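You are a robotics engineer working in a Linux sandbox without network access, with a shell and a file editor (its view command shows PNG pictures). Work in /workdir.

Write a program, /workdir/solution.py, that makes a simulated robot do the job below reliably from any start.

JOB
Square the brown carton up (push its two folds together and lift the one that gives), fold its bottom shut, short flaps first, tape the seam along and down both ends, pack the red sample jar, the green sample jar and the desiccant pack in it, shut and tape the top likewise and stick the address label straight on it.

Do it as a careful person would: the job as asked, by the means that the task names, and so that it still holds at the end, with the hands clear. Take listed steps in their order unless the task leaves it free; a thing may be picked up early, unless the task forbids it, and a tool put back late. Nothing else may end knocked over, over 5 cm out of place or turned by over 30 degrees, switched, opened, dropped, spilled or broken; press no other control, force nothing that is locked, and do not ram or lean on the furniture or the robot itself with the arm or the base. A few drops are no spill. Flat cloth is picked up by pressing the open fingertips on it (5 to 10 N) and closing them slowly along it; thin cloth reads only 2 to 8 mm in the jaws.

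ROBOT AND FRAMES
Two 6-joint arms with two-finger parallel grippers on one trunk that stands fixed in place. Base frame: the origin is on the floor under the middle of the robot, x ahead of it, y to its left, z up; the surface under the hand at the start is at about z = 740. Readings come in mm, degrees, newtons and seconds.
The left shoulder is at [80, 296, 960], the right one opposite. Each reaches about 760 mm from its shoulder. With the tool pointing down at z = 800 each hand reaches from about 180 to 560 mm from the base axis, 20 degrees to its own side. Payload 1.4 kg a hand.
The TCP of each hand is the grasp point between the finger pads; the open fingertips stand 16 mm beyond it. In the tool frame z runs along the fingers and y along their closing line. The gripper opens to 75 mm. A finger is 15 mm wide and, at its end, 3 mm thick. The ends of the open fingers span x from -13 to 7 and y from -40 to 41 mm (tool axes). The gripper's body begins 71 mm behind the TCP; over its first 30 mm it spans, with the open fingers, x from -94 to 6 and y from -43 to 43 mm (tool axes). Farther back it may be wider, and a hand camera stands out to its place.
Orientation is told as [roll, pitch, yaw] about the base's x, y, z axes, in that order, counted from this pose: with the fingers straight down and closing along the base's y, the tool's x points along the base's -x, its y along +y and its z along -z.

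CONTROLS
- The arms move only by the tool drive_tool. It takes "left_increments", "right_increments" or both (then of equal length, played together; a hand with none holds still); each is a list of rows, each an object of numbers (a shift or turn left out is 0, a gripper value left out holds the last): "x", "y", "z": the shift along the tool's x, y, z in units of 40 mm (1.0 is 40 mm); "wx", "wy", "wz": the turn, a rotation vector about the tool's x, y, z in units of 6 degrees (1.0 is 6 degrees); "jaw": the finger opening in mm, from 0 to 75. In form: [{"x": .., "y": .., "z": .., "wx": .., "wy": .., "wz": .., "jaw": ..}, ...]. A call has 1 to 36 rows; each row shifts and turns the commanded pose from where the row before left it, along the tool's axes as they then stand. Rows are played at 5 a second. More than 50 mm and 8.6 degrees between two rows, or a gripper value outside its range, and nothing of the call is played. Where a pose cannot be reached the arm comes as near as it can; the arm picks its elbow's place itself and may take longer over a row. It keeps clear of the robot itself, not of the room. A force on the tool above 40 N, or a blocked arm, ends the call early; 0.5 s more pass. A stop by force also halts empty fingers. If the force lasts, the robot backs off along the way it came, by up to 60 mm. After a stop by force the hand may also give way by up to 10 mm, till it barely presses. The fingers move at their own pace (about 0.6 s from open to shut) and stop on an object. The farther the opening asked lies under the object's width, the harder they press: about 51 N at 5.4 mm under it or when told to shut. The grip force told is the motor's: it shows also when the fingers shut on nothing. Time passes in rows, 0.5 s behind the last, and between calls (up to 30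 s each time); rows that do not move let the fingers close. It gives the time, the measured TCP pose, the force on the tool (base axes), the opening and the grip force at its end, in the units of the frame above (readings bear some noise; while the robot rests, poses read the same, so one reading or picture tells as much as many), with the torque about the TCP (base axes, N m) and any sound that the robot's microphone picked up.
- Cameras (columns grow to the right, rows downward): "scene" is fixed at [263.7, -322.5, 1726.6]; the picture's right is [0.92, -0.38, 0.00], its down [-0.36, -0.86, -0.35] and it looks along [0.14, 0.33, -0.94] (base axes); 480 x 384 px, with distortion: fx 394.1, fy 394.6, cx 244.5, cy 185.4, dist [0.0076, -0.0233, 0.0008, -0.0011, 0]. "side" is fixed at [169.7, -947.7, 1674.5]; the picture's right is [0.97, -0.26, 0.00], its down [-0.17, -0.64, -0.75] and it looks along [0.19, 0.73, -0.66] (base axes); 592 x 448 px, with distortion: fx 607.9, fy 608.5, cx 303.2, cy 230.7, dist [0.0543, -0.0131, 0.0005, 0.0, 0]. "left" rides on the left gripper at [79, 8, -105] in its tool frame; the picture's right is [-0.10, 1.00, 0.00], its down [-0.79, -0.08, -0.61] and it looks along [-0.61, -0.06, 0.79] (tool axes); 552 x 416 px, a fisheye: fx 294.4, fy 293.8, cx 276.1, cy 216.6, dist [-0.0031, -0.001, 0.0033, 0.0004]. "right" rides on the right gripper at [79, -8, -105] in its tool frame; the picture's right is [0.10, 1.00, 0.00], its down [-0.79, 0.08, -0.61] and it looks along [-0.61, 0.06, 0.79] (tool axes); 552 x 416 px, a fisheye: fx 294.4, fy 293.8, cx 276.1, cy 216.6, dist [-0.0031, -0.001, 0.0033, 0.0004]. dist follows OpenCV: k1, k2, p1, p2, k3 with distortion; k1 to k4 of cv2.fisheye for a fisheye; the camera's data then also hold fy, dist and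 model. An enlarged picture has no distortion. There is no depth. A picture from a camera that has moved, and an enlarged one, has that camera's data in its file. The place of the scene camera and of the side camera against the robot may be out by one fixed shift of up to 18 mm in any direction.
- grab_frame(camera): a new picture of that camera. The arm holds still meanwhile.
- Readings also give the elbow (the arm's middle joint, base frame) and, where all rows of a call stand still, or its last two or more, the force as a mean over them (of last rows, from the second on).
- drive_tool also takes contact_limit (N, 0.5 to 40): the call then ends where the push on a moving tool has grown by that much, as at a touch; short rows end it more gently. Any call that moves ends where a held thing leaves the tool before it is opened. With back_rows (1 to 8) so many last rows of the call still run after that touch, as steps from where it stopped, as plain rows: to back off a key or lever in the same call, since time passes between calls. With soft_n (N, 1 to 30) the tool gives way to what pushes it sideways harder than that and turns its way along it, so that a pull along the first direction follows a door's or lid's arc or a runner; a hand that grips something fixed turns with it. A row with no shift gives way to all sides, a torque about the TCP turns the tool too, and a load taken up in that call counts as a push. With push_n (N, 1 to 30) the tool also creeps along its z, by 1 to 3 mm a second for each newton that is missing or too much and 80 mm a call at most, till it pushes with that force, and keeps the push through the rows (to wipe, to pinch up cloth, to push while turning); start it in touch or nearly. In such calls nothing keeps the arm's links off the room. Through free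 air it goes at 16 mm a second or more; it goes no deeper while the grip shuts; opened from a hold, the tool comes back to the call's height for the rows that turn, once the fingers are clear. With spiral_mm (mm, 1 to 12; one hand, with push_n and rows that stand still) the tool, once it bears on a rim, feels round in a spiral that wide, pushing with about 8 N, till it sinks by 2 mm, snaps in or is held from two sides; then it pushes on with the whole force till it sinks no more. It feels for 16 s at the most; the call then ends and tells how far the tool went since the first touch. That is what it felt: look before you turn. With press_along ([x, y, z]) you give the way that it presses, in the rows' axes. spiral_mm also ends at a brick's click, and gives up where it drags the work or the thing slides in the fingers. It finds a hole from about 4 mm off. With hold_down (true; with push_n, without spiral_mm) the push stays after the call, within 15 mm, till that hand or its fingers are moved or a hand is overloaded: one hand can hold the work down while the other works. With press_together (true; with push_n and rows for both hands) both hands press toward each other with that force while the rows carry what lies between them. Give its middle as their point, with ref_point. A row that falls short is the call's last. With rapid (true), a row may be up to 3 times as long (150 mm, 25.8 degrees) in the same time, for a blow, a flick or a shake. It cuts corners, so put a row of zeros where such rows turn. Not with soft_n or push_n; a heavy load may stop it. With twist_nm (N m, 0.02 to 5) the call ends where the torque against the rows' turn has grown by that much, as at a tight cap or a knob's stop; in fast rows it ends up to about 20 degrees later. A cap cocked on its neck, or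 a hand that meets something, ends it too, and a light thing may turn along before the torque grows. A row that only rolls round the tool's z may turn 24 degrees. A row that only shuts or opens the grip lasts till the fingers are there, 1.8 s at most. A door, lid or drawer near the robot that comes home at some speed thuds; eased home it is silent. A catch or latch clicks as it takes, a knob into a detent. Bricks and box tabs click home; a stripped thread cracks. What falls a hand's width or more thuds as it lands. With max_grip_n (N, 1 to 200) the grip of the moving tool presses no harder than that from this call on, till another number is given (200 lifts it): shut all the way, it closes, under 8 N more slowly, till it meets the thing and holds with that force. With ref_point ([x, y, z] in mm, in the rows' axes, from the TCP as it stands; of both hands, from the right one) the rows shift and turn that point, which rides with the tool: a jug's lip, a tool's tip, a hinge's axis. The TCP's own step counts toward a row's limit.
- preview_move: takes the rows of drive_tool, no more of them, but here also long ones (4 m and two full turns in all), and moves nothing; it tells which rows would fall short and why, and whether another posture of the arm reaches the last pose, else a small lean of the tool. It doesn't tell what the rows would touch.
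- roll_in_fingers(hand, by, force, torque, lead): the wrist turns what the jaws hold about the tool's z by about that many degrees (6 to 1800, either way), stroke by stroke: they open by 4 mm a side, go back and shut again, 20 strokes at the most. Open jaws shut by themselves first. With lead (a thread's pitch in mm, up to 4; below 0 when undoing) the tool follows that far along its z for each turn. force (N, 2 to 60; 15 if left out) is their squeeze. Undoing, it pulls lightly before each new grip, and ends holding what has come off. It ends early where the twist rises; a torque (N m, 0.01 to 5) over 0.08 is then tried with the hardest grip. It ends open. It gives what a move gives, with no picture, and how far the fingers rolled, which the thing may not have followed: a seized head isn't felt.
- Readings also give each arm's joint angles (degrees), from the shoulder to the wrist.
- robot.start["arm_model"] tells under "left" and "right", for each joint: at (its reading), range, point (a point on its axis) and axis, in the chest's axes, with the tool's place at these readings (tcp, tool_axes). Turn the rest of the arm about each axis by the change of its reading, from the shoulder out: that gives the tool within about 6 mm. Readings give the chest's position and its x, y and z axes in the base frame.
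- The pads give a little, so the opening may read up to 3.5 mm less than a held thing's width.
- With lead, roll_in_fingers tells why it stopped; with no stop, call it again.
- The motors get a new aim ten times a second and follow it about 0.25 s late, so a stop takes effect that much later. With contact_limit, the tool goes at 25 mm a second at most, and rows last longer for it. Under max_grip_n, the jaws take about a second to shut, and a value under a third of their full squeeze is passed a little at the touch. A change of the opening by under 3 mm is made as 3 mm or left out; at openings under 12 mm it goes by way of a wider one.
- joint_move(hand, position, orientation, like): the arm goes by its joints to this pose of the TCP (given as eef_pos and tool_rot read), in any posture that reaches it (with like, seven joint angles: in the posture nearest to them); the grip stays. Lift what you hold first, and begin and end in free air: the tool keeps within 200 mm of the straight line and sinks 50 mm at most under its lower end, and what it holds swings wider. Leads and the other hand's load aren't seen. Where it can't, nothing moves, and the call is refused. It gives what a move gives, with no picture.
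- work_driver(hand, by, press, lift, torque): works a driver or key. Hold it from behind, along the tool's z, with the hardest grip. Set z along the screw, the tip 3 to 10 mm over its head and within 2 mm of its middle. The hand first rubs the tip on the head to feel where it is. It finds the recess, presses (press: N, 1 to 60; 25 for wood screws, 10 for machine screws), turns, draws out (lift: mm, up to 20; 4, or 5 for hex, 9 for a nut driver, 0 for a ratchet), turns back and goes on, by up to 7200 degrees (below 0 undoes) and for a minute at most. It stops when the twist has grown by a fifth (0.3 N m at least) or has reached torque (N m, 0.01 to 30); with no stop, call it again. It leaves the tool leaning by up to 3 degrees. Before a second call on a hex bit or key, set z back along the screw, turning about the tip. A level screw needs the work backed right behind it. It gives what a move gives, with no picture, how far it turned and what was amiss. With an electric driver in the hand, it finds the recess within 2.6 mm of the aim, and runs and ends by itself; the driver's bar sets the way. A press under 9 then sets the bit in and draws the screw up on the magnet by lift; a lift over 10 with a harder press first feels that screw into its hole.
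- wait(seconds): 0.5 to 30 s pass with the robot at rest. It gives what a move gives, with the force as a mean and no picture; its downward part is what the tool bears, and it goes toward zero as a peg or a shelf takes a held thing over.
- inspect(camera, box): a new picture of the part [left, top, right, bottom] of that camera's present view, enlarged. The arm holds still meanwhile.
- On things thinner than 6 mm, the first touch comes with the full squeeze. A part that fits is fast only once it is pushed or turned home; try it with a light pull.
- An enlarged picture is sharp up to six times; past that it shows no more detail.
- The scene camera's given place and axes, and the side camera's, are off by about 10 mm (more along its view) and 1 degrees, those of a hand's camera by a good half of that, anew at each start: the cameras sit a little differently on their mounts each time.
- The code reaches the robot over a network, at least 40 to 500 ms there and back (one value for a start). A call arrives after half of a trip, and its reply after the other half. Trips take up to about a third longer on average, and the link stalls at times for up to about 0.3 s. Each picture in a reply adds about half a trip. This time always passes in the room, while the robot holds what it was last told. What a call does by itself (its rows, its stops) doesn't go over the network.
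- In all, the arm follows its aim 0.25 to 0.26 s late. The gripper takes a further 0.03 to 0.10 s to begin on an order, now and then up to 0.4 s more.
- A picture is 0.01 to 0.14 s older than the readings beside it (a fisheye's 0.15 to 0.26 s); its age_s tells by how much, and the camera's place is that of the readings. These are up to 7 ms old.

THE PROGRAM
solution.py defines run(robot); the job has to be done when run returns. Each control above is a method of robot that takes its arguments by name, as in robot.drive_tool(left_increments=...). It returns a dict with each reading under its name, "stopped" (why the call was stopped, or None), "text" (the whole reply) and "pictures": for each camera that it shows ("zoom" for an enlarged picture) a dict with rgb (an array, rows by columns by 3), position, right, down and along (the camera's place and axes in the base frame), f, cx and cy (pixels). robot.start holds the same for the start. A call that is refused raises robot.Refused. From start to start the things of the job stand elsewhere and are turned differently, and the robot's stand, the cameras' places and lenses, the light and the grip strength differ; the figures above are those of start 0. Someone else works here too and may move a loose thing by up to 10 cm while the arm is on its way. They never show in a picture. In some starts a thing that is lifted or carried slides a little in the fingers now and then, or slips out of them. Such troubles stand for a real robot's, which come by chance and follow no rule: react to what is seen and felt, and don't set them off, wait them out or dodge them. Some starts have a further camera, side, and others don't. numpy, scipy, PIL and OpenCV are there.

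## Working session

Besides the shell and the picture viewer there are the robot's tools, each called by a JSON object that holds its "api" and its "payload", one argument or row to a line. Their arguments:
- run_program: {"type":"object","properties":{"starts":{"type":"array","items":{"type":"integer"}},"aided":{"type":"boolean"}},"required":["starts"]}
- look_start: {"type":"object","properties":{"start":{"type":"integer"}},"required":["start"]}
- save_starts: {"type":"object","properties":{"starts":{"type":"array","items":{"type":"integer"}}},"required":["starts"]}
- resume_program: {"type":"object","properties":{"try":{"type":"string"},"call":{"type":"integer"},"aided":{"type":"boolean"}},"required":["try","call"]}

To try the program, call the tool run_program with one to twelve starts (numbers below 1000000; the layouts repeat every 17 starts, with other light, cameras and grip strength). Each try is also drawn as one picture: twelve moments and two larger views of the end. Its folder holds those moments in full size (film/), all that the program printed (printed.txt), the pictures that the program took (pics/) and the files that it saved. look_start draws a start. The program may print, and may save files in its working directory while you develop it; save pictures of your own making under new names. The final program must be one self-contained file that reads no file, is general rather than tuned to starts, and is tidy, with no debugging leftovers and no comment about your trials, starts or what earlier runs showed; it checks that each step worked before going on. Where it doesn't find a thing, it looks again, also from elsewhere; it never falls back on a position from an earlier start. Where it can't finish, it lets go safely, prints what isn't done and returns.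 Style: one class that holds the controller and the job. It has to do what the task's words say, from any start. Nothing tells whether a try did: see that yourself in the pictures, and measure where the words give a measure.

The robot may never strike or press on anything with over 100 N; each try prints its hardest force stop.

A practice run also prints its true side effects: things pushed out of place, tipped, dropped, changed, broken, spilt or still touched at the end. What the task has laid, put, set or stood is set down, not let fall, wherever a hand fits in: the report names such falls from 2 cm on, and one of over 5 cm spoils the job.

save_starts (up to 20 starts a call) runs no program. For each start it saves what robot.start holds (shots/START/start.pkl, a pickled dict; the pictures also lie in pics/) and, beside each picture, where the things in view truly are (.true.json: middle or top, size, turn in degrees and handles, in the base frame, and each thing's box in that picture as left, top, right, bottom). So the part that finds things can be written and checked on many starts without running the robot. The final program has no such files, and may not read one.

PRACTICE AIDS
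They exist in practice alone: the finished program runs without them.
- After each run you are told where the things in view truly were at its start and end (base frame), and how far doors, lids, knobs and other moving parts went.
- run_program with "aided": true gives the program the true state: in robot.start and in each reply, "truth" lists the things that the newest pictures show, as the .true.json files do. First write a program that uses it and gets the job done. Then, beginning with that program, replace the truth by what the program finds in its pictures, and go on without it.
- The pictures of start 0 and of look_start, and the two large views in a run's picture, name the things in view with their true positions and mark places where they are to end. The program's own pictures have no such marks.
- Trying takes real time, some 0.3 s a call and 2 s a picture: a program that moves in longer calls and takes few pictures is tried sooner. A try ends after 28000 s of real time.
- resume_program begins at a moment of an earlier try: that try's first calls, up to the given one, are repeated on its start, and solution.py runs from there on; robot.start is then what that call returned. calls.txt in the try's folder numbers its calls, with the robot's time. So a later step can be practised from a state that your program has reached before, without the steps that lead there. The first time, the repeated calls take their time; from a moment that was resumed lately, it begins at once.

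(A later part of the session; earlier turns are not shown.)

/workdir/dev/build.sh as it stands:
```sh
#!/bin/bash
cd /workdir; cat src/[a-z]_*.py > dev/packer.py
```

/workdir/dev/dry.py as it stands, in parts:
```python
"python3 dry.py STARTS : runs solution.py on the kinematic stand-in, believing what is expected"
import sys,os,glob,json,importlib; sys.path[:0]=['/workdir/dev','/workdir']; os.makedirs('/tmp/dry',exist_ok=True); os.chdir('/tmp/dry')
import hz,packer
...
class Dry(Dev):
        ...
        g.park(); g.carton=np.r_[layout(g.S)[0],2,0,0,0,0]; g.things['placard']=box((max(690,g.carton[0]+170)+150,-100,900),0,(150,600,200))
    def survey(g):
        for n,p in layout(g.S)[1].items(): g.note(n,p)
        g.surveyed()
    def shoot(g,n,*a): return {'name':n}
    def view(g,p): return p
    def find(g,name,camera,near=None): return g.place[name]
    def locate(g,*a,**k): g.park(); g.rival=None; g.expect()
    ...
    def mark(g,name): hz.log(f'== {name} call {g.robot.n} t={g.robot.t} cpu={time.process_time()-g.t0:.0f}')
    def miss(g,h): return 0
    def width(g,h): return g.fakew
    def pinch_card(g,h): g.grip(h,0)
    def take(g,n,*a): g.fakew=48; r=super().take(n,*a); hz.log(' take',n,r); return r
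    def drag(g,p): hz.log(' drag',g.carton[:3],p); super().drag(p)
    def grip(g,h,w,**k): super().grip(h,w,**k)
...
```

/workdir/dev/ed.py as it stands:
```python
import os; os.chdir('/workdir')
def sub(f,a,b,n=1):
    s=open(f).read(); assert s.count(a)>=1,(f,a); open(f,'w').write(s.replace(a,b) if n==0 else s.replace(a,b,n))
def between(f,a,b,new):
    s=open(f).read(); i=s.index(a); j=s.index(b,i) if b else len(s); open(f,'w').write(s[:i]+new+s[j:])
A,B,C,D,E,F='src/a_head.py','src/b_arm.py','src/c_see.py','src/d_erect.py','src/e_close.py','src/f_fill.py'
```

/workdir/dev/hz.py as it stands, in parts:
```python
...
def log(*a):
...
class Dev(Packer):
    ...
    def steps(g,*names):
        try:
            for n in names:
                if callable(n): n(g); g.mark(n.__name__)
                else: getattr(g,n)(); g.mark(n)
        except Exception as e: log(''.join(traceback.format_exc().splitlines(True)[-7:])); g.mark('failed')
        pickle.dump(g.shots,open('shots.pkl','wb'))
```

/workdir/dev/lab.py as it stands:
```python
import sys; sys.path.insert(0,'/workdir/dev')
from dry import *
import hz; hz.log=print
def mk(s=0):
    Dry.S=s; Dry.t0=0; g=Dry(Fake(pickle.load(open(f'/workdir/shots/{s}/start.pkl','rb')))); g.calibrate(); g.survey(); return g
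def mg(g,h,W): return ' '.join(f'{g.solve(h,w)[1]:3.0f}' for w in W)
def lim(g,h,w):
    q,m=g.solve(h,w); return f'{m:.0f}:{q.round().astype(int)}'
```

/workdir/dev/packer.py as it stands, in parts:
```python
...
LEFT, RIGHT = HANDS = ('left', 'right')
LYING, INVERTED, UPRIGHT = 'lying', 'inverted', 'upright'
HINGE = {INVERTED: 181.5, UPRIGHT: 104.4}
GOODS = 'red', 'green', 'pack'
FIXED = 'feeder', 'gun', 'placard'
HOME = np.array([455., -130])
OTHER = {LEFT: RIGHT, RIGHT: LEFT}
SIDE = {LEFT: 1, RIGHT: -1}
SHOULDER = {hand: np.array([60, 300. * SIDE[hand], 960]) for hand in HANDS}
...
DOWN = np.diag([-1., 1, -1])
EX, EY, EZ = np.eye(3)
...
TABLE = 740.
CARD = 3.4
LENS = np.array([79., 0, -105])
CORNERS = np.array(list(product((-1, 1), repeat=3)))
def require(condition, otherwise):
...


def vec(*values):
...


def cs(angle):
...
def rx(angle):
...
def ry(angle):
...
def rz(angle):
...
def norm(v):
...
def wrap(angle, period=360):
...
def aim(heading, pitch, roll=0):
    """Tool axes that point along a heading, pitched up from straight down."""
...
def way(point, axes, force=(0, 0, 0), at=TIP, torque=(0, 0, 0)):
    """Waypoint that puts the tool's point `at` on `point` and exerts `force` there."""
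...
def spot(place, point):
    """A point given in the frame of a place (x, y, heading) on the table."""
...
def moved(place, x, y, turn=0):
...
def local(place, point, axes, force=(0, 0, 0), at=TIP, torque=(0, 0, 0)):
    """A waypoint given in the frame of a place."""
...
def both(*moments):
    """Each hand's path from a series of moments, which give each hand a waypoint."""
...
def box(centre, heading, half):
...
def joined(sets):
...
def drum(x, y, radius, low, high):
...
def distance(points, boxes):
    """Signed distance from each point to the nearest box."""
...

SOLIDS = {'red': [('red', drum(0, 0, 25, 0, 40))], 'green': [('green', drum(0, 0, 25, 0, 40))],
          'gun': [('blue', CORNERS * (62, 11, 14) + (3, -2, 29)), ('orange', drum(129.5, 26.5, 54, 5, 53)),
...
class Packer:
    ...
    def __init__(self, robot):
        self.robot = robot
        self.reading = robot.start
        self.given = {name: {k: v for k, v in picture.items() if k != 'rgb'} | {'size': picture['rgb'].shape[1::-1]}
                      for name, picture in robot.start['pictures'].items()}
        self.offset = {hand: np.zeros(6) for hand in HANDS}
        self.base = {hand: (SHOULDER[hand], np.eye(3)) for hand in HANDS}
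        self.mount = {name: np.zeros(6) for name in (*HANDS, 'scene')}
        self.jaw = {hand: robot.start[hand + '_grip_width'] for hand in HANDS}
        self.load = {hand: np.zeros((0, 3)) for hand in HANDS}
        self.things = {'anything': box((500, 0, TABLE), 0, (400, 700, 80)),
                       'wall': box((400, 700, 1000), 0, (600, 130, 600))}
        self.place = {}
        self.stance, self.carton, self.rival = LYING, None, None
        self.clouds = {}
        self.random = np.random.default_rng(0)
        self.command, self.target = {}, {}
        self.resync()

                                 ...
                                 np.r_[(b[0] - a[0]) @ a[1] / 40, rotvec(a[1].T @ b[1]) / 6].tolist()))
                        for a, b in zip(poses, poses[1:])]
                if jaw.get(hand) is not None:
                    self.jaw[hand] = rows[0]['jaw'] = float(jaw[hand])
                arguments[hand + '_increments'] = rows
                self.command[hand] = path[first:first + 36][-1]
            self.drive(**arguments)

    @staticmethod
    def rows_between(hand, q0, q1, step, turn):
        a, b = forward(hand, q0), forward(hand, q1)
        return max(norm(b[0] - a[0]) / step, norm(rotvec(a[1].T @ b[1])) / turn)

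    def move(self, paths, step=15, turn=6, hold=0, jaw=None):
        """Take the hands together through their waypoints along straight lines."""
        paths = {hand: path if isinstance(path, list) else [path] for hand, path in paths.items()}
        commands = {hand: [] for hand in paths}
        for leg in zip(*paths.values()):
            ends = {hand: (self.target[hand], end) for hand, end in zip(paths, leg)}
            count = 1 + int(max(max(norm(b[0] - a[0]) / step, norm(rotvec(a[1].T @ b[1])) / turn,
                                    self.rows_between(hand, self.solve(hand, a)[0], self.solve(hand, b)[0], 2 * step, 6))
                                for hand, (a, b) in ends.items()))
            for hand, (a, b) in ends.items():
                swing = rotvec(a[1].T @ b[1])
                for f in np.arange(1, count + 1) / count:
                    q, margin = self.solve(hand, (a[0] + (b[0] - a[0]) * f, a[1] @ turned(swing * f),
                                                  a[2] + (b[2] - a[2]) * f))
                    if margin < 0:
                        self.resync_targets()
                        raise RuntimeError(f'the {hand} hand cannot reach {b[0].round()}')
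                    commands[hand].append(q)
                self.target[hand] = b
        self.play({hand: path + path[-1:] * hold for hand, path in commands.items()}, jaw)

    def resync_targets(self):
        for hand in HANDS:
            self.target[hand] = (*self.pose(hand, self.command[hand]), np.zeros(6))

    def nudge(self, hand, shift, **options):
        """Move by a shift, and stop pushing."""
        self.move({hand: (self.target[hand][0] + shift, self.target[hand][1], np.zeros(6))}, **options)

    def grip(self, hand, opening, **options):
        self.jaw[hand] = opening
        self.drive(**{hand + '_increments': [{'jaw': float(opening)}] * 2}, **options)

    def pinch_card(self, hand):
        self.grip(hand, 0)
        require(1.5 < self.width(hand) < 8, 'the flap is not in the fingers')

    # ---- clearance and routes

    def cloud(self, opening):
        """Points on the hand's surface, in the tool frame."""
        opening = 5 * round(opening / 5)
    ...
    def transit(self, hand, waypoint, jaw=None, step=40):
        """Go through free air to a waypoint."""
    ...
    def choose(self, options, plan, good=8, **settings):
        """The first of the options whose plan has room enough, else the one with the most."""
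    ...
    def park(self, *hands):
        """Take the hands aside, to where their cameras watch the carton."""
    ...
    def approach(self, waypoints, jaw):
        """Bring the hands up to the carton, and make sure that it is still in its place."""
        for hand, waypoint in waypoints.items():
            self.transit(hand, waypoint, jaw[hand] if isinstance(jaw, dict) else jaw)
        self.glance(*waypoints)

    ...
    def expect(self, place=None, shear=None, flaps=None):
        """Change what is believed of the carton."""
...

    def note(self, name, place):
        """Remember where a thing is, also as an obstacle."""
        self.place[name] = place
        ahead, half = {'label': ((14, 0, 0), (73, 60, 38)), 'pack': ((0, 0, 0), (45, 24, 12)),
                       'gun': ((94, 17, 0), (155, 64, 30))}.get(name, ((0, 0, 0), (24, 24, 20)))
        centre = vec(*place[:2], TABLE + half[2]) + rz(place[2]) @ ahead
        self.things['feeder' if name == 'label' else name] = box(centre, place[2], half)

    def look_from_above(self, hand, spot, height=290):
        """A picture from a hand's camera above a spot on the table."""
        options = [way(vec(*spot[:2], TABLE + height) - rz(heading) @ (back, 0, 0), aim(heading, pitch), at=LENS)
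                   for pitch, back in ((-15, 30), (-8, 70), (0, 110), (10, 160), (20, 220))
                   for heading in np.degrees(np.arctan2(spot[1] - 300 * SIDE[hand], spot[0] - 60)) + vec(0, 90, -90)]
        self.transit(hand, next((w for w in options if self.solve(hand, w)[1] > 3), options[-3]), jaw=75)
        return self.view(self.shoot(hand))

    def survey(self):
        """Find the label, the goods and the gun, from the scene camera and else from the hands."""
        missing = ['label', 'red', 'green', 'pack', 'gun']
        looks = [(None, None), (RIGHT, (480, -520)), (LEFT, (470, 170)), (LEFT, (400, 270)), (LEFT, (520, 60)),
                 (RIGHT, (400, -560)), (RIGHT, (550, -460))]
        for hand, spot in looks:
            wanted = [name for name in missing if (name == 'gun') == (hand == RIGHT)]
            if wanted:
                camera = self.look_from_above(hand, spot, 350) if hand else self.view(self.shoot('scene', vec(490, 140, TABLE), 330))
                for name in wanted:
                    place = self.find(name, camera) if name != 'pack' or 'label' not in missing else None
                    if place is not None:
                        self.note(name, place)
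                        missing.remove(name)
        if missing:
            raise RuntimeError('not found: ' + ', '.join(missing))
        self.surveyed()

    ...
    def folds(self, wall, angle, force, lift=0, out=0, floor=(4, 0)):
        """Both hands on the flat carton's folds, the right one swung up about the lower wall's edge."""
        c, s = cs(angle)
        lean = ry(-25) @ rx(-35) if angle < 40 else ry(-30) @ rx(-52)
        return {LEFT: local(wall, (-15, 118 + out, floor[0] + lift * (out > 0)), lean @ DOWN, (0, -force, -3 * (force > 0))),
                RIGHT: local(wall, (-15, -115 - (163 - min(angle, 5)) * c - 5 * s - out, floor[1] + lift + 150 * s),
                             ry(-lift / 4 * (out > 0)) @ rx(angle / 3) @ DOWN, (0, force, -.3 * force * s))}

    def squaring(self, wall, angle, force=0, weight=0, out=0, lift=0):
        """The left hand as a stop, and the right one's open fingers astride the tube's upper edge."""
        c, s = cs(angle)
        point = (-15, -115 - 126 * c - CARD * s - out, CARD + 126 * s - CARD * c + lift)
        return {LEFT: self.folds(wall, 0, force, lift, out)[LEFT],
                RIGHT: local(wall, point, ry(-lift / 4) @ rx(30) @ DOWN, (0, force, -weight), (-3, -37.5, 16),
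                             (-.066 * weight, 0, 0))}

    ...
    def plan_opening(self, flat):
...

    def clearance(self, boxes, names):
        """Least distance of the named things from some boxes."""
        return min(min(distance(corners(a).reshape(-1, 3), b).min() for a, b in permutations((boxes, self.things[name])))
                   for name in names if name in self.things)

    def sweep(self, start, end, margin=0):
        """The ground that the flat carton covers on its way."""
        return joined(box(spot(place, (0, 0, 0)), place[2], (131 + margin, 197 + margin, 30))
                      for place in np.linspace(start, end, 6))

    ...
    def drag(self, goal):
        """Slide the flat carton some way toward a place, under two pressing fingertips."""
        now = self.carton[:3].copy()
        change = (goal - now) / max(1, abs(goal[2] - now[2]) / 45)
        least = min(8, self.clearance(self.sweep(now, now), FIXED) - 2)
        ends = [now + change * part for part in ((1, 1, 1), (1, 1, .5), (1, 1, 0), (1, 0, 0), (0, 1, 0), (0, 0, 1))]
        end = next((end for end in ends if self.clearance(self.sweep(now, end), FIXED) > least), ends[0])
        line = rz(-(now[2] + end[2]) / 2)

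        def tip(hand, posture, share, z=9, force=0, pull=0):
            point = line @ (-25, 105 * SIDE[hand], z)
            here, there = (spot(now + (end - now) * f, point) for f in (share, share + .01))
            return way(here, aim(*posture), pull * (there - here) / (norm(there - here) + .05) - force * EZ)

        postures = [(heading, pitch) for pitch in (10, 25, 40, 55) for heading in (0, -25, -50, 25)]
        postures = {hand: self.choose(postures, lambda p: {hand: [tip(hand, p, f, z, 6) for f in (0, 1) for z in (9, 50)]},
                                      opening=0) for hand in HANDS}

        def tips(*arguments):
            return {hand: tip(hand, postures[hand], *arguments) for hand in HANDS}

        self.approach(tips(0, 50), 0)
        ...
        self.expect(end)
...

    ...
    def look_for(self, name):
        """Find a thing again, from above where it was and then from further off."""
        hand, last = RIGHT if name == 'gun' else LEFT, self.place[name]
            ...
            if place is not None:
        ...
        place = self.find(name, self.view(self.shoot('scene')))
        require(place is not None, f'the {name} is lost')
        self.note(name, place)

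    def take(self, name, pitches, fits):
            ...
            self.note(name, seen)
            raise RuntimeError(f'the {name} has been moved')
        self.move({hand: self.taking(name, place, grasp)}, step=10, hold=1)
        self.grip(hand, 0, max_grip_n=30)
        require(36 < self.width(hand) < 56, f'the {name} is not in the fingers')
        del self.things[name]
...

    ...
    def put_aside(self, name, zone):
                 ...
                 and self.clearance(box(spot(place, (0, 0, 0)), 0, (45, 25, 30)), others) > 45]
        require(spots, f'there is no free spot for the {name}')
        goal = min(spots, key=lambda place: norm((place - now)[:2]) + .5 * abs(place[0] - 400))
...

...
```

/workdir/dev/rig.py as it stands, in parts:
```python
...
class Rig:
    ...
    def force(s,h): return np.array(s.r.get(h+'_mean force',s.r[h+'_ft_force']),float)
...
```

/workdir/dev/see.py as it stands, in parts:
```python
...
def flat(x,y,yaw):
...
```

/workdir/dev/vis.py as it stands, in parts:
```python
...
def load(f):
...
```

```bash
cd /workdir; cat > src/e_close.py <<'E'

    # ---- folding the flaps

    def facing(self, heading):
        """Describe the standing carton from the end that lies nearest to a heading."""
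        if abs(wrap(self.carton[2] - heading)) > 90:
            self.carton[2] += 180
            self.carton[4:] = np.roll(self.carton[4:], 2)
        self.carton[2] = heading + wrap(self.carton[2] - heading)
        return self.carton[:3].copy()

    def on_flap(self, place, side, angle, along=92, pitch=68, force=0, up=0, back=0):
        """A hand that pinches a long flap at some angle; with a force it folds the flap and holds the carton down."""
        bend, (c, s) = rx(side * angle), cs(self.carton[3])
        point = vec(-80 * c * side, 80 * s * side, HINGE[self.stance] + up) + bend @ (along, CARD / 2 * side, 55)
        torque = side * (.5 - .055 * force * cs(angle)[1]) * (force > 0) * EX
        return local(place, point, bend @ aim(180, pitch), -force * EZ, (0, 0, back), torque)

    def bring_home(self, heading):
        """Slide and turn the standing carton to the working spot by one of its long flaps."""
        for _ in range(4):
            now, goal = self.facing(heading), vec(*self.home, heading)
            if norm((now - goal) * (1, 1, 2.5)) < 25:
                return
            self.make_room()
            goal = now + (goal - now) / max(1, abs(goal[2] - now[2]) / 70)

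            def path(grasp):
                hand, side, turn, along, pitch = grasp
                angle = self.carton[5 + side]

                def at(share, up, back=0):
                    return self.on_flap(now + (goal - now) * share + (0, 0, turn), side * round(cs(turn)[0]), angle,
                                        along, pitch, 0, up, back)

                return {hand: [at(0, 30, 45), at(0, 0), *(at(f, 4) for f in np.linspace(0, 1, 6)), at(1, -2), at(1, 30, 45)]}

            grasps = product((RIGHT, LEFT), (-1, 1), (0, 180), (0, 40, -40, 90), (20, 35, 50, 65))
            (hand, path), = path(self.choose(sorted(grasps, key=lambda g: abs(g[3])), path)).items()
            self.approach({hand: path[0]}, 60)
            self.move({hand: path[1]})
            self.pinch_card(hand)
            self.expect(goal)
            self.move({hand: path[2:-1]}, hold=1)
            self.grip(hand, 50)
            self.move({hand: path[-1]})
            self.locate()
        raise RuntimeError('the carton does not get to the working spot')

    def fold_short(self):
        """Overbend both short flaps at once, so that they stay nearly shut."""
        if self.carton[[5, 7]].min() > 58:
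            return
        self.bring_home(90)
        place, rest = self.facing(90), dict(zip(HANDS, self.carton[[5, 7]]))

        def tip(hand, posture, angle, off=4, force=0):
            (c, s), side = cs(angle), SIDE[hand]
            point = (side * (116 - 62 * s + off * c), 0, HINGE[self.stance] - 3 + 62 * c + off * s)
            axes = aim(90 + 90 * side + posture[0] * side, posture[1] - max(angle, 0) / 12)
            return local(place, point, axes, (-side * c * force, 0, -s * force))

        def tips(posture):
            return {hand: [tip(hand, posture, rest[hand] / 2, 45),
                           *(tip(hand, posture, rest[hand] + (122 - rest[hand]) * f, 4, 5.3 * min(1, .3 + 3 * f))
                             for f in np.linspace(0, 1, 15)),
                           tip(hand, posture, 102), tip(hand, posture, 82, 10), tip(hand, posture, 72, 45)]
                    for hand in HANDS}

        paths = tips(self.choose([(skew, pitch) for skew in (0, 15, 30) for pitch in (52, 45, 38)], tips, opening=0))
        self.approach({hand: path[0] for hand, path in paths.items()}, 0)
        self.move({hand: path[1:-3] for hand, path in paths.items()}, step=8, hold=2)
        self.carton[[5, 7]] = 76
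        self.expect()
        self.move({hand: path[-3:] for hand, path in paths.items()})
        self.locate()
        require(self.carton[[5, 7]].min() > 58, 'the short flaps do not stay in')

    def fold_long(self):
        """Overbend the long flaps over the short ones, and turn the carton for taping on the way."""
        if self.carton[[4, 6]].min() > 22:
            return
        self.bring_home(90)
        start, hinge = self.facing(90), HINGE[self.stance]
        goal, far, near = vec(*self.home, TAPING + 180), *self.carton[[4, 6]]
        first = partial(self.on_flap, start, -1)

        def wedge(height, pitch, y, force=0):
            return local(start, (0, y, hinge + height), aim(-90, pitch), -force * EZ)

        def keeper(angle, off=4, force=0):
            point = vec(-45, -80, hinge) + rx(-angle) @ (0, -off, 55)
            return local(goal, point, rz(20 - goal[2]) @ ry(-22) @ rz(60) @ DOWN, rx(6 - angle) @ EY * force)

        self.approach({LEFT: first(far, 170), RIGHT: wedge(110, 20, 30)}, {LEFT: 50, RIGHT: 75})
        self.move({RIGHT: [wedge(60, 8, 45), wedge(30, 4, 55), wedge(-28, 4, 55, 6)]}, step=12)
        self.move({LEFT: first(far)})
        self.pinch_card(LEFT)
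        self.move({LEFT: [first(angle, force=5) for angle in np.linspace(far, 33, 4)]}, step=8, turn=4)
        self.move({LEFT: [first(angle, force=5) for angle in (36, 42, 50)],
                   RIGHT: [wedge(10, 6, 55), wedge(55, 10, 50), wedge(110, 20, 35)]}, turn=5)
        self.park(RIGHT)
        self.move({LEFT: [first(76, force=4), first(60, force=2), first(40)]}, step=8, turn=5)
        self.carton[4] = 40
        self.expect(goal)
        first = partial(self.on_flap, goal, -1)
        self.move({LEFT: [*(self.on_flap(place, -1, 40, up=8) for place in np.linspace(start, goal, 6)), first(40, up=-2),
                          first(45, force=4), first(62, force=4)]}, turn=5)
        self.transit(RIGHT, keeper(62, 62), jaw=0)
        self.move({RIGHT: [keeper(60), keeper(60, force=4)]}, step=12)
        self.grip(LEFT, 24)
        self.move({LEFT: first(62, 165)}, step=20)
        self.move({RIGHT: [keeper(angle, force=force) for angle, force in ((70, 7), (80, 9), (90, 11))]}, step=8)
        self.carton[[4, 5, 7]] = 88
        self.expect()
        second = partial(self.on_flap, goal, 1, pitch=50)
        self.transit(LEFT, second(near, 175, up=20), jaw=50)
        self.move({LEFT: second(near)})
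        self.pinch_card(LEFT)
        self.move({LEFT: [second(angle, force=4) for angle in np.linspace(near, 78, 5)]}, step=8, turn=5)
        self.expect(flaps=(53, 80, 38, 80))
        self.move({LEFT: [second(60, force=2), second(40)], RIGHT: [keeper(70, force=2), keeper(48, 40)]}, step=12, turn=5)
        self.grip(LEFT, 30)
        self.move({LEFT: second(40, 170, up=15)}, step=20)
        self.locate()
        require(self.carton[[4, 6]].min() > 22, 'the long flaps do not stay in')

    # ---- taping

    @staticmethod
    def wielding(grasp, roller, axes, force=(0, 0, 0), weight=4.3):
        """The right hand on the gun, whose roller is to be at a point and press with a force."""
        shift, turn = grasp
        torque = np.cross(axes @ (BALANCE - ROLLER) / 1000, weight * EZ)
        return way(roller, axes @ turn, force + weight * EZ, (ROLLER - shift) @ turn, torque)

    def on_gun(self, grasp, place, up=0, weight=0):
        return self.wielding(grasp, spot(place, ROLLER + (29 + up) * EZ), rz(place[2]), weight=weight)

    def gun_room(self, grasp, place):
        return self.room({RIGHT: [self.on_gun(grasp, place, up) for up in (0, 85)]}, ('gun',), 62)

    def take_gun(self, grasp):
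        place = self.place['gun']
        self.transit(RIGHT, self.on_gun(grasp, place, 85), jaw=62)
        self.confirm('gun', RIGHT)
        self.move({RIGHT: self.on_gun(grasp, place)}, step=10, hold=1)
        self.grip(RIGHT, 0)
        require(17 < self.width(RIGHT) < 27, 'the gun is not in the fingers')
        del self.things['gun']
        self.grasp, self.load[RIGHT] = grasp, (GUN - grasp[0]) @ grasp[1]

    def lay_gun(self, place):
        self.move({RIGHT: [self.on_gun(self.grasp, place, 12, 4.3), self.on_gun(self.grasp, place)]}, step=8, turn=4, hold=1)
        self.release(RIGHT, 62)
        self.note('gun', place)
        self.move({RIGHT: self.on_gun(self.grasp, place, 85)})

    def shift_gun(self, goal):
        self.take_gun(FORWARD)
        self.move({RIGHT: [self.on_gun(FORWARD, place, 15, 4.3) for place in (self.place['gun'], goal)]}, step=10, turn=4)
        self.lay_gun(goal)
        self.look_for('gun')

    def ready_gun(self, zone):
        """See that the gun lies clear of a zone, and so that it can be taken for taping."""
        def fits(place, margin):
            return (self.clearance(joined([zone, self.things['placard']]), self.bounds('gun', place)) > 3 * margin
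                    and min(self.gun_room(grasp, place) for grasp in (REVERSED, FORWARD)) > margin)

        if fits(self.place['gun'], 3):
            return
        self.look_for('gun')
        now = self.place['gun']
        places = [vec(x, now[1] + y, heading) for x in np.arange(max(self.near_edge, 280), 500, 20)
                  for y in range(-160, 121, 20) for heading in (32, 42, 52)]
        places.sort(key=lambda place: norm(spot(place, BALANCE) - spot(now, BALANCE)) + place[2])
        goal = next((place for place in places if fits(place, 8)), None)
        require(goal is not None, 'there is no place for the gun')
        self.shift_gun(goal)

    def tape(self):
        """Hold the long flaps shut and run the gun up the far end, along the seam and down the near end."""
        self.look_for('gun')
        self.make_room()
        self.take_gun(REVERSED)
        self.move({RIGHT: self.on_gun(REVERSED, self.place['gun'], 90, 4.3)}, step=12)
        place, top = self.facing(TAPING), HINGE[self.stance] + CARD
        turn = rz(place[2])

        def roller(x, z, lean, push=0, weight=0):
            return self.wielding(REVERSED, spot(place, (x, 0, top + z)), turn @ rx(90) @ rz(lean - 90), turn @ (push, 0, -weight))

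        def astride(x, y, z, force=0):
            return local(place, (x, y, top + z), aim(0, 32), -force * EZ)

        def beside(x, y, z, force=0):
            return local(place, (x, y, top + z), aim(-55, 50), -force * EZ)

        self.approach({LEFT: astride(-75, 0, 100)}, 75)
        self.move({LEFT: [astride(-75, 0, 50 * (1 - f), 17 * f) for f in np.linspace(0, 1, 6)]}, step=10)
        self.move({LEFT: [astride(-75, 0, 0, force) for force in (22, 22, 17)]}, step=10, jaw=45)
        self.expect(flaps=[90] * 4)
        self.transit(RIGHT, roller(165, -55, 8), step=25)
        self.move({RIGHT: [roller(131, -55, 8), roller(131, -55, 8, -4.5)]}, step=6, hold=2)
        self.probe()
        self.move({RIGHT: [roller(131, -12, 8, -6), roller(131, -12, 8)]}, step=6)
        self.move({RIGHT: [roller(135, 22, 8), roller(112, 22, 12), roller(112, 12, 12, 0, 5)]}, step=6)
        self.probe()
        self.move({RIGHT: roller(45, 12, 15, 0, 10)}, step=6)
        self.move({LEFT: [astride(-75, 0, 0), astride(-85, 0, 30), astride(-140, 60, 60)]}, step=12)
        self.transit(LEFT, beside(-10, 130, 60), jaw=0)
        self.move({RIGHT: [roller(-20, 12, 20, 0, 8), roller(-85, 12, 25, 0, 8)]}, step=8)
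        self.probe()
        self.move({LEFT: [beside(40, 55, 30), beside(40, 55, 0), beside(40, 55, 0, 13)]}, step=12)
        self.move({RIGHT: [roller(-106, 12, 25, 0, 8), roller(-106, 14, 30), roller(-110, 18, 40), roller(-140, 16, 50),
                           roller(-140, -20, 55), roller(-131, -20, 55, 2)]}, step=6)
        self.probe()
        self.move({RIGHT: [roller(-131, -20, 55, 6), roller(-131, -57, 58, 6)]}, step=6)
        self.probe()
        self.move({RIGHT: roller(-131, -57, 30, 5)}, step=6, turn=4)
        self.probe()
        self.move({RIGHT: [roller(-131, -57, 30), roller(-160, -57, 30), roller(-160, 100, 25)]}, step=10)
        self.move({LEFT: [beside(40, 55, 0), beside(20, 90, 60)]})
        self.park(LEFT)
        self.transit(RIGHT, self.on_gun(REVERSED, self.place['gun'], 90, 4.3), step=25)
        self.lay_gun(self.place['gun'])
        self.locate()
        require(self.carton[[4, 6]].min() > 78, 'the tape does not hold')

    # ---- turning over

    def turn_over(self):
        """Squeeze the long walls between the fingertips and roll the carton onto its taped end."""
        if self.stance == UPRIGHT:
            return
        start = self.facing(TAPING)

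        def path(option):
            sense, heading, slant, lean = option

            def at(share, height, force=10, out=0):
                place = start + (vec(*self.home, heading) - start) * share
                line = ry(180 * share * sense) @ EX * sense
                pointing = aim(90 + slant, 75 - 12 * share)[:, 2]
                pointing = (pointing - line * (pointing @ line)) / np.sqrt(1 - (pointing @ line) ** 2)
                return {LEFT: local(place, (0, 83.4 + out, height), aim(lean - 90, 48, 90), -force * EY),
                        RIGHT: local(place, (0, -83.4 - out, height), np.c_[np.cross(line, pointing), line, pointing],
                                     force * EY, (-2, 0, 16))}

            return [at(0, 116, 0, 35), at(0, 111, 0, -2), at(0, 111), *(at(f, 182) for f in np.linspace(0, 1, 13)),
                    at(1, 70), at(1, 72, 0), at(1, 80, 0, 35)]

        option = self.choose(product((1, -1), (TAPING, TAPING + 15), (0, -15, 15), (0, 20, 35)),
                             lambda option: both(*path(option)), opening=75)
        path = path(option)
        self.approach(path[0], {LEFT: 0, RIGHT: 75})
        self.move(both(*path[1:3]), step=6, hold=2)
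        self.probe()
        require(max(self.miss(hand) for hand in HANDS) < 20, 'the carton is not between the fingers')
        self.rival, self.stance = (INVERTED, self.carton.copy()), UPRIGHT
        self.expect((*self.home, option[1]), 90, np.zeros(4))
        self.move(both(*path[3:10]), turn=5)
        self.probe()
        self.move(both(*path[10:-3]), turn=5)
        self.probe()
        self.move(both(*path[-3:]), step=8)
        self.locate()
        require(self.stance == UPRIGHT, 'the carton is not turned over')

    def probe(self):
        pass
E
cat > src/f_fill.py <<'E'

    # ---- the goods

    def look_for(self, name):
        """Find a thing again, from above where it was and then from further off."""
        last = self.place[name]
        hand = RIGHT if name == 'gun' or last[1] < -40 else LEFT
        middle = spot(last, (100 * (name == 'gun'), 0, 0))
        self.park(OTHER[hand])
        for shift, height in (((0, 0, 0), 290), ((0, 0, 0), 380), ((-60, -60, 0), 330), ((-60, 80, 0), 330)):
            place = self.find(name, self.look_from_above(hand, middle + shift, height), last)
            if place is not None:
                return self.note(name, place)
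        self.park(hand)
        place = self.find(name, self.view(self.shoot('scene')))
        require(place is not None, f'the {name} is lost')
        self.note(name, place)

    def confirm(self, name, hand):
        """Make sure, from the waiting hand, that a thing has not been moved."""
        seen = self.find(name, self.view(self.shoot(hand)), self.place[name])
        if seen is not None and norm((seen - self.place[name])[:2]) > 12:
            self.note(name, seen)
            raise RuntimeError(f'the {name} has been moved')

    def release(self, hand, opening):
        self.grip(hand, opening, max_grip_n=200)
        self.load[hand] = np.zeros((0, 3))

    @staticmethod
    def holding(name, place, pitch, up=0):
        """A hand on one of the goods; the place's heading is the hand's."""
        return local(place, (0, 0, (21 if name == 'pack' else 31) + up), aim(0, pitch), at=(-4, 0, 2))

    def plan_carry(self, name, drops, floor=0, hover=70, hands=HANDS):
        """Hand, pitch, pick and drop by which one of the goods gets to one of some places; None if by none."""
        now = self.place[name]
        headings = (now[2], now[2] - 180) if name == 'pack' else (0, -30, 30, -60, 60, -90, 90, 120)
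        picks = [vec(*now[:2], heading) for heading in headings]
        best, most = None, 1.5
        for hand, pitch in product(hands, (10, 20, 0, 30, -10, -20, 40, -30, 50)):
            def room(place, heights):
                return self.room({hand: [self.holding(name, place, pitch, up) for up in heights]}, (name,), 62, most)

            pick = max(picks, key=lambda place: min(room(place, (0, 70)), 8))
            drop = max(drops, key=lambda place: min(room(place, np.linspace(floor + 8, hover, 3)), 8))
            least = min(room(pick, (0, 70)), room(drop, np.linspace(floor + 8, hover, 3)), 8)
            if least > most:
                best, most = (hand, pitch, pick, drop), least
        return best

    def carry(self, name, plan, floor=0, hover=70):
        hand, pitch, pick, drop = plan
        self.park(OTHER[hand])
        self.transit(hand, self.holding(name, pick, pitch, 70), jaw=75)
        self.confirm(name, hand)
        self.move({hand: self.holding(name, pick, pitch)}, step=10, hold=1)
        self.grip(hand, 0, max_grip_n=30)
        require(36 < self.width(hand) < 56, f'the {name} is not in the fingers')
        del self.things[name]
        self.load[hand] = CORNERS * (45 if name == 'pack' else 25, 25, 20) @ aim(0, pitch) + (0, 0, 12)
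        self.move({hand: self.holding(name, pick, pitch, 70)})
        self.transit(hand, self.holding(name, drop, pitch, hover), step=25)
        self.move({hand: [self.holding(name, drop, pitch, floor + up) for up in (25, 0)]}, step=10, hold=1)
        require(self.width(hand) > 36, f'the {name} has slipped')
        self.release(hand, self.width(hand) + 14)
        self.note(name, drop)
        self.move({hand: self.holding(name, drop, pitch, hover)})

    def put_aside(self, name, zone, toward, headings=(0, -45, 45, -90)):
        """Move one of the goods to the free spot beside a zone that lies nearest to a point."""
        others = joined(boxes for other, boxes in self.things.items() if other != name)
        spots = [vec(x, y, TABLE + 20) for x in np.arange(max(self.near_edge + 45, 300), 580, 15)
                 for y in np.arange(-20, self.place['label'][1] + 200, 15)]
        reach = 20 * (name == 'pack')
        spots = [at for at in spots if distance(at[None], zone) > 42 + reach and distance(at[None], others) > 68 + reach]
        spots.sort(key=lambda at: norm(at[:2] - toward))
        plan = spots and self.plan_carry(name, [vec(*at[:2], heading) for at in spots[:40:8] for heading in headings])
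        require(plan, f'there is no free spot for the {name}')
        self.carry(name, plan)

    def pack(self, name):
        """Set one of the goods into the carton; one that lies too far off is first brought nearer."""
        for _ in range(3):
            self.bring_home(90)
            self.look_for(name)
            place = self.facing(90)
            drops = [moved(place, SLOTS[name] + ahead, 0) for ahead in (0, 6, -6)]
            plan = self.plan_carry(name, drops, 2 * CARD, 180, [RIGHT])
            if plan:
                self.carry(name, plan, 2 * CARD, 180)
                self.packed.append(name)
                return self.locate()
            self.put_aside(name, self.things['carton'], vec(330, -30), (120, 100) if name == 'pack' else (0, -45, 45))
        raise RuntimeError(f'the {name} cannot be brought into the carton')
E
cat > /tmp/e.py <<'E'
import sys; sys.path.insert(0,'/workdir/dev')
from ed import *
sub(A,"FIXED = 'feeder', 'gun', 'placard'\n","SLOTS = {'red': 70, 'green': 12, 'pack': -62}\nTAPING = -40\n")
sub(A,"SOLIDS = {","""ROLLER, BALANCE = vec(235.5, -32.5, 0), vec(115, 10, 0)
FORWARD, REVERSED = (np.zeros(3), ry(-25) @ DOWN), (35 * EX, rz(180) @ ry(22) @ DOWN)
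GUN = np.r_[drum(129.5, 26.5, 54, -29, 29), drum(235.5, -32.5, 12, -29, 29)[::3],
            [(x, y, z) for x, y in ((-60, 0), (100, -30), (160, -40), (200, -45), (225, -5)) for z in (-20, 20)]]
SOLIDS = {""")
between(D,"    def clearance(self","    def sweep(",'''    @staticmethod
    def clearance(a, b):
        """Distance between two sets of boxes that stand on the table."""
        grid = np.array([(x, y, -1) for x in np.linspace(-1, 1, 5) for y in np.linspace(-1, 1, 5)])
        return min(distance((u[0][:, None] + (grid * u[2][:, None]) @ u[1].transpose(0, 2, 1)).reshape(-1, 3), v).min()
                   for u, v in ((a, b), (b, a)))

''')
between(D,"    def sweep(","    def drag(",'''    @staticmethod
    def sweep(start, end):
        """The ground that the flat carton covers on its way."""
        return joined(box(spot(place, (0, 0, 0)), place[2], (131, 197, 30)) for place in np.linspace(start, end, 6))

    def leeway(self, start, end):
        return self.clearance(self.sweep(start, end), joined([self.things['feeder'], self.things['placard']]))

    def choose_home(self):
        """The spot on which the standing carton is worked."""
        spots = [HOME - (0, y) for y in range(0, 61, 10)]
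        self.home = max(spots, key=lambda at: min(165, distance(vec(*at, TABLE)[None], self.things['feeder'])[0]))

    def choose_flat(self):
        """The place at which the flat carton is opened."""
        now = self.carton[:3]
        places = [vec(*place) for place in product((445, 460, 430), range(-290, -100, 15), (0, -10, 10))]
        places.sort(key=lambda place: norm((place - now) * (.3, .3, 1)) + norm((place - (445, -200, 0)) * (1, .5, 3)))

        def room(place):
            return min(self.room(self.plan_opening(place), ('carton', 'gun', *GOODS), 0), self.leeway(place, place))

        if (abs(now - (445, -200, 0)) < (35, 100, 14)).all() and room(now) > 4:
            return now
        return next((place for place in places if room(place) > 9), None) if any(room(p) > 9 for p in places) else max(places, key=room)

    def make_room(self, flat=None):
        """Put aside the gun and the goods that lie where the carton or the hands have to go."""
        zone = [box((*self.home, TABLE), heading, (150, 62, 30)) for heading in range(0, 180, 45)]
        if flat is not None:
            zone += [self.sweep(self.carton[:3], flat), box(spot(flat, (-10, 225, 0)), flat[2], (90, 75, 30)),
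                     box(spot(flat, (20, -215, 0)), flat[2], (70, 40, 30))]
        self.ready_gun(joined(zone))
        for name in GOODS:
            if name not in self.packed and self.clearance(joined(zone), self.things[name]) < 8:
                self.look_for(name)
                self.put_aside(name, joined(zone), (self.place[name][:2] + (380, 100)) / 2)

''')
sub(D,"return next((place for place in places if room(place) > 9), None) if any(room(p) > 9 for p in places) else max(places, key=room)","return max(places, key=lambda place: min(room(place), 10))")
sub(D,"least = min(8, self.clearance(self.sweep(now, now), FIXED) - 2)","least = min(8, self.leeway(now, now) - 2)")
sub(D,"self.clearance(self.sweep(now, end), FIXED) > least","self.leeway(now, end) > least")
sub(D,"(-15, 118 + out","(-20, 118 + out"); sub(D,"(-15, -115 - (163","(-20, -115 - (163"); sub(D,"point = (-15, -115 - 126","point = (-20, -115 - 126")
between(C,"    def note(","    def look_from_above",'''    @staticmethod
    def bounds(name, place):
        ahead, half = {'label': ((14, 0, 0), (73, 60, 38)), 'pack': ((0, 0, 0), (45, 24, 12)),
                       'gun': ((94, 17, 0), (155, 64, 30))}.get(name, ((0, 0, 0), (24, 24, 20)))
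        return box(spot(place, ahead + half[2] * EZ), place[2], half)

    def note(self, name, place):
        """Remember where a thing is, also as an obstacle."""
        self.place[name] = place
        self.things['feeder' if name == 'label' else name] = self.bounds(name, place)

''')
between(C,"    def look_from_above","    def survey(",'''    def look_from_above(self, hand, point, height=290):
        """A picture from a hand's camera above a point on the table."""
        outward = np.degrees(np.arctan2(*(point - SHOULDER[hand])[1::-1]))
        options = [way(vec(*point[:2], TABLE + height) - rz(outward) @ (back, 0, 0), aim(outward, pitch), at=LENS)
                   for pitch, back in ((-15, 30), (-8, 70), (0, 110), (10, 160), (20, 220), (25, 280), (30, 340))]
        self.transit(hand, self.choose(options, lambda option: {hand: [option]}, without=(), opening=75), jaw=75)
        return self.view(self.shoot(hand))

''')
sub(C,"for hand, spot in looks:","for hand, point in looks:"); sub(C,"self.look_from_above(hand, spot, 350)","self.look_from_above(hand, vec(*point, TABLE), 350)")
sub(B,"        self.place = {}\n","        self.place, self.packed, self.grasp = {}, [], None\n")
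sub(B,"""        for hand, waypoint in waypoints.items():
            self.transit(hand, waypoint, jaw[hand]""","""        for hand, waypoint in waypoints.items():
            self.transit(hand, waypoint, jaw[hand]""")
between('dev/dry.py',"    def take(g","    def drag(g","""    def carry(g,n,plan,*a): g.fakew=48; hz.log(' carry',n,*plan); super().carry(n,plan,*a)
    def take_gun(g,gr): g.fakew=22; super().take_gun(gr)
    def shift_gun(g,p): hz.log(' gun',g.place['gun'],p); super().shift_gun(p)
    def probe(g): pass
""")
sub('dev/hz.py',"''.join(traceback.format_exc().splitlines(True)[-7:])","'FAILED',repr(e),[f'{f.name}:{f.lineno}' for f in traceback.extract_tb(e.__traceback__)[1:]],'\\n  ',traceback.extract_tb(e.__traceback__)[-1 if type(e)!=RuntimeError else max(-2,-len(traceback.extract_tb(e.__traceback__)))].line")
sub('dev/hz.py',"                else: getattr(g,n)(); g.mark(n)","                else: getattr(g,n.split(':')[0].rstrip('2'))(*n.split(':')[1:]); g.mark(n.replace(':','_'))")
E
python3 /tmp/e.py; bash dev/build.sh
cat > solution.py <<'E'
import sys; sys.path.insert(0,'/workdir/dev')
from hz import *
def run(robot):
    g=Dev(robot)
    g.steps('calibrate','survey','square_up','stand_up','fold_short','fold_long','tape','turn_over','pack:red','pack:green','pack:pack','fold_short2','fold_long2','tape2')
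E
time python3 dev/dry.py 0,13,12
```

```text
-- start 0
== calibrate call 2 t=7 cpu=0
== survey call 2 t=7 cpu=0
 gun [ 347. -519.   10.] [ 400. -659.   32.]
 drag [ 412. -150.    0.] [ 445. -215.    0.]
== square_up call 38 t=115 cpu=2
FAILED RuntimeError('no posture fits') ['stand_up:1102', 'choose:520'] 
   path = path(self.choose(grasps, lambda grasp: {LEFT: path(grasp)}))
== failed call 38 t=115 cpu=3
-- start 13
== calibrate call 2 t=7 cpu=0
== survey call 2 t=7 cpu=0
FAILED RuntimeError('there is no place for the gun') ['square_up:1084', 'make_room:1005', 'ready_gun:1292', 'require:47'] 
   require(goal is not None, 'there is no place for the gun')
== failed call 3 t=10 cpu=1
-- start 12
== calibrate call 2 t=8 cpu=0
== survey call 2 t=8 cpu=0
FAILED RuntimeError('there is no place for the gun') ['square_up:1084', 'make_room:1005', 'ready_gun:1292', 'require:47'] 
   require(goal is not None, 'there is no place for the gun')
== failed call 3 t=11 cpu=1
real	0m5.572s
user	0m5.663s
sys	0m0.048s
```

```bash
cd /workdir; cat > /tmp/t.py <<'E'
import sys; sys.path.insert(0,'/workdir/dev')
from lab import *
g=mk(); g.things={}
for hd in(10,32,52):
  print('heading',hd,'cols x=280..520; fwd/rev')
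  for y in range(-460,-721,-50):
    print(y,'  '.join('%3.0f/%3.0f'%tuple(np.clip([g.gun_room(gr,vec(x,y,hd)) for gr in(FORWARD,REVERSED)],-99,99)) for x in range(280,521,40)))
print([lim(g,RIGHT,g.on_gun(gr,vec(400,-600,32),u)) for gr in(FORWARD,REVERSED) for u in(0,85)])
g=mk(); tube=vec(445,-147,0)
for gr in((50,-45),(75,-55),(25,-35),(75,-30)):
    at=partial(g.raising,tube,81,gr); W=[at(0, 8, 62, 70), at(0, 5, 68), *map(at, np.linspace(.05, 1, 6)), at(1, -3), at(1, 10, back=65)]
    print(gr,mg(g,LEFT,W),'|',[round(g.room({LEFT:[w]})) for w in W])
print([lim(g,LEFT,w) for w in W])
E
python3 /tmp/t.py
```

```text
heading 10 cols x=280..520; fwd/rev
-460   5/ -6   12/-12   29/-18   29/-22   29/-25   29/-28   29/-30
-510  29/  2   29/ -5   29/-10   29/-15   29/-19   29/-22   29/-25
-560  29/  7   29/  1   29/ -5   29/ -9   29/-13   29/-17   29/-19
-610  29/ 11   29/  6   29/  0   29/ -4   29/ -8   29/-12    8/-15
-660  29/ 15   29/  9   29/  4   29/ -0   29/ -4    4/ -8  -24/-11
-710  29/ 17   29/ 12   27/  8   14/  4   -8/ -0  -32/-10  -58/-34
heading 32 cols x=280..520; fwd/rev
-460  25/ 12   29/ 13   29/  8   29/  3   29/ -0   29/ -3   29/ -6
-510  29/ 26   29/ 20   29/ 14   29/ 10   29/  6   29/  3   29/ -0
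-560  29/ 29   29/ 25   29/ 20   29/ 15   29/ 11   29/  8   17/  5
-610  27/ 29   29/ 29   29/ 25   29/ 20   26/ 16   16/ 13  -12/  4
-660  23/ 29   25/ 28   23/ 27   19/ 24    8/ 18  -18/ -6  -45/-32
-710  16/ 18   13/ 16    8/ 13   -9/ -6  -31/-23  -55/-45  -80/-69
heading 52 cols x=280..520; fwd/rev
-460  23/ 23   29/ 29   29/ 29   29/ 25   29/ 22   29/ 19   27/ 16
-510  16/ 29   21/ 29   26/ 29   29/ 29   29/ 28   26/ 25   18/ 22
-560  10/ 29   15/ 29   20/ 29   24/ 29   22/ 25   16/ 19   -6/  3
-610   5/ 25   10/ 24   15/ 22   16/ 19   11/ 13   -6/ -6  -34/-30
-660   1/ 16    6/ 14    9/ 10    2/  3  -14/-15  -40/-39  -67/-65
-710  -1/  1   -4/-10  -12/-16  -30/-35  -52/-56  -76/-78  -99/-99
['42:[-45  47  85  41  66 -76]', '32:[-45  40  77  56  66 -76]', '19:[-50  51  87  38  68  99]', '19:[-50  42  82  52  68  99]']
(50, -45)  38  37  35  49  56  36 -31 -89 -81 -100 | [27, 27, 29, 29, 29, 29, -31, -89, -81, -100]
(75, -55)  28  31  29  44  52  54   2 -56 -47 -67 | [28, 26, 29, 29, 29, 29, 2, -56, -47, -67]
(25, -35)  51  44  40  54  56  -6 -68 -126 -117 -139 | [27, 27, 29, 29, 29, -6, -68, -126, -117, -139]
(75, -30)  44  46  41  55  59  14 -55 -116 -107 -134 | [27, 27, 29, 29, 29, 14, -55, -116, -107, -134]
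['44:[ 77   9 131 -13 130 -63]', '46:[ 71  25 127 -35 127 -72]', '41:[ 70  24 130 -47 128 -76]', '55:[ 63  12 112  -4 115 -63]', '59:[ 54  18  84  29  99 -57]', '14:[ 45  39  41  63  84 -55]', '-55:[ 38  56  14  85  70 -55]', '-116:[ 33  63  14  94  59 -58]', '-107:[ 33  65  14  92  59 -58]', '-134:[ 29  59  14 100  59 -62]']
```

```bash
cd /workdir; cat > /tmp/t.py <<'E'
import sys; sys.path.insert(0,'/workdir/dev')
from lab import *
g=mk(); g.things={}; tube=vec(445,-147,0)
for home in((455,-130),(430,-130),(430,-160),(410,-130),(410,-170)):
  g.home=vec(*home); print('home',home)
  for gr in((92,-60),(92,-70),(92,-80)):
    at=partial(g.raising,tube,81,gr); W=[at(0, 8, 62, 70), at(0, 5, 68), *map(at, np.linspace(.05, 1, 6)), at(1, -3), at(1, 10, back=65)]
    print('  ',gr,mg(g,LEFT,W))
  for st in(INVERTED,UPRIGHT):
    g.stance=st; g.carton[3]=90; p=vec(*home,90); q=vec(*home,140)
    for pi in(68,55):
      print('  ',st,pi,'tuck',mg(g,LEFT,[g.on_flap(p,-1,0,170,pi)]+[g.on_flap(p,-1,a,92,pi,5) for a in(0,40,76)]),' turned',mg(g,LEFT,[g.on_flap(q,-1,a,u,pi,4) for a,u in((40,92),(62,92),(62,165))]),' 2nd',mg(g,LEFT,[g.on_flap(q,1,a,u,pi-18,4) for a,u in((0,175),(0,92),(78,92),(40,170))]))
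E
python3 /tmp/t.py
```

```text
home (455, -130)
   (92, -60)  24  27  26  42  50  49  18 -39 -31 -52
   (92, -70)  18  21  26  39  47  37  29 -12  -6 -28
   (92, -80)   7  14  25  37  35  27  19  13  13   1
   inverted 68 tuck  24  29  43  24  turned  49  40  31  2nd  62  67  31  44
   inverted 55 tuck  17   2  56  26  turned  52  36  32  2nd  50  44  30  58
   upright 68 tuck  24  29  43   9  turned  39  23  14  2nd  51  71  17  35
   upright 55 tuck  37  28  56  12  turned  52  36  32  2nd  66  60  30  48
home (430, -130)
   (92, -60)  24  27  26  42  51  50  35 -16  -8 -29
   (92, -70)  18  21  25  40  48  38  29  12  20  -6
   (92, -80)   7  14  25  37  36  27  20  14  14   9
   inverted 68 tuck  24  30  45  21  turned  46  39  29  2nd  61  67  28  40
   inverted 55 tuck  32  24  57  24  turned  49  33  28  2nd  50  45  31  53
   upright 68 tuck  24  30  45   5  turned  38  23  14  2nd  49  68  13  31
   upright 55 tuck  37  41  57   8  turned  49  33  28  2nd  63  61  29  44
home (430, -160)
   (92, -60)  24  27  26  43  51  51  27 -24 -15 -33
   (92, -70)  18  21  26  40  50  40  31   7  14  -6
   (92, -80)   7  14  25  38  37  29  22  16  16  11
   inverted 68 tuck  26  32  48  23  turned  52  43  36  2nd  63  64  30  45
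   inverted 55 tuck  35  14  58  26  turned  47  32  27  2nd  48  41  35  58
   upright 68 tuck  26  32  48   8  turned  42  27  20  2nd  56  68  16  37
   upright 55 tuck  38  40  58  11  turned  47  32  27  2nd  64  57  30  49
home (410, -130)
   (92, -60)  24  27  26  42  51  50  40   2  10 -11
   (92, -70)  18  21  25  40  49  39  30  22  22  16
   (92, -80)   7  14  25  37  36  28  21  14  14   9
   inverted 68 tuck  25  31  46  18  turned  43  40  28  2nd  60  67  25  37
   inverted 55 tuck  37  40  58  22  turned  47  31  26  2nd  49  45  33  50
   upright 68 tuck  25  31  46   2  turned  38  22  15  2nd  48  66  10  28
   upright 55 tuck  37  41  53   5  turned  47  31  26  2nd  62  62  25  40
home (410, -170)
   (92, -60)  24  27  26  43  52  52  37  -9  -6 -16
   (92, -70)  18  21  25  40  51  41  33  23  24  16
   (92, -80)   7  14  25  38  38  31  24  18  18  12
   inverted 68 tuck  28  34  51  21  turned  51  40  34  2nd  61  63  28  44
   inverted 55 tuck  39  27  60  25  turned  45  29  24  2nd  46  40  37  57
   upright 68 tuck  28  34  47   6  turned  43  29  22  2nd  58  66  14  36
   upright 55 tuck  39  44  60  10  turned  45  29  24  2nd  63  57  27  47
```

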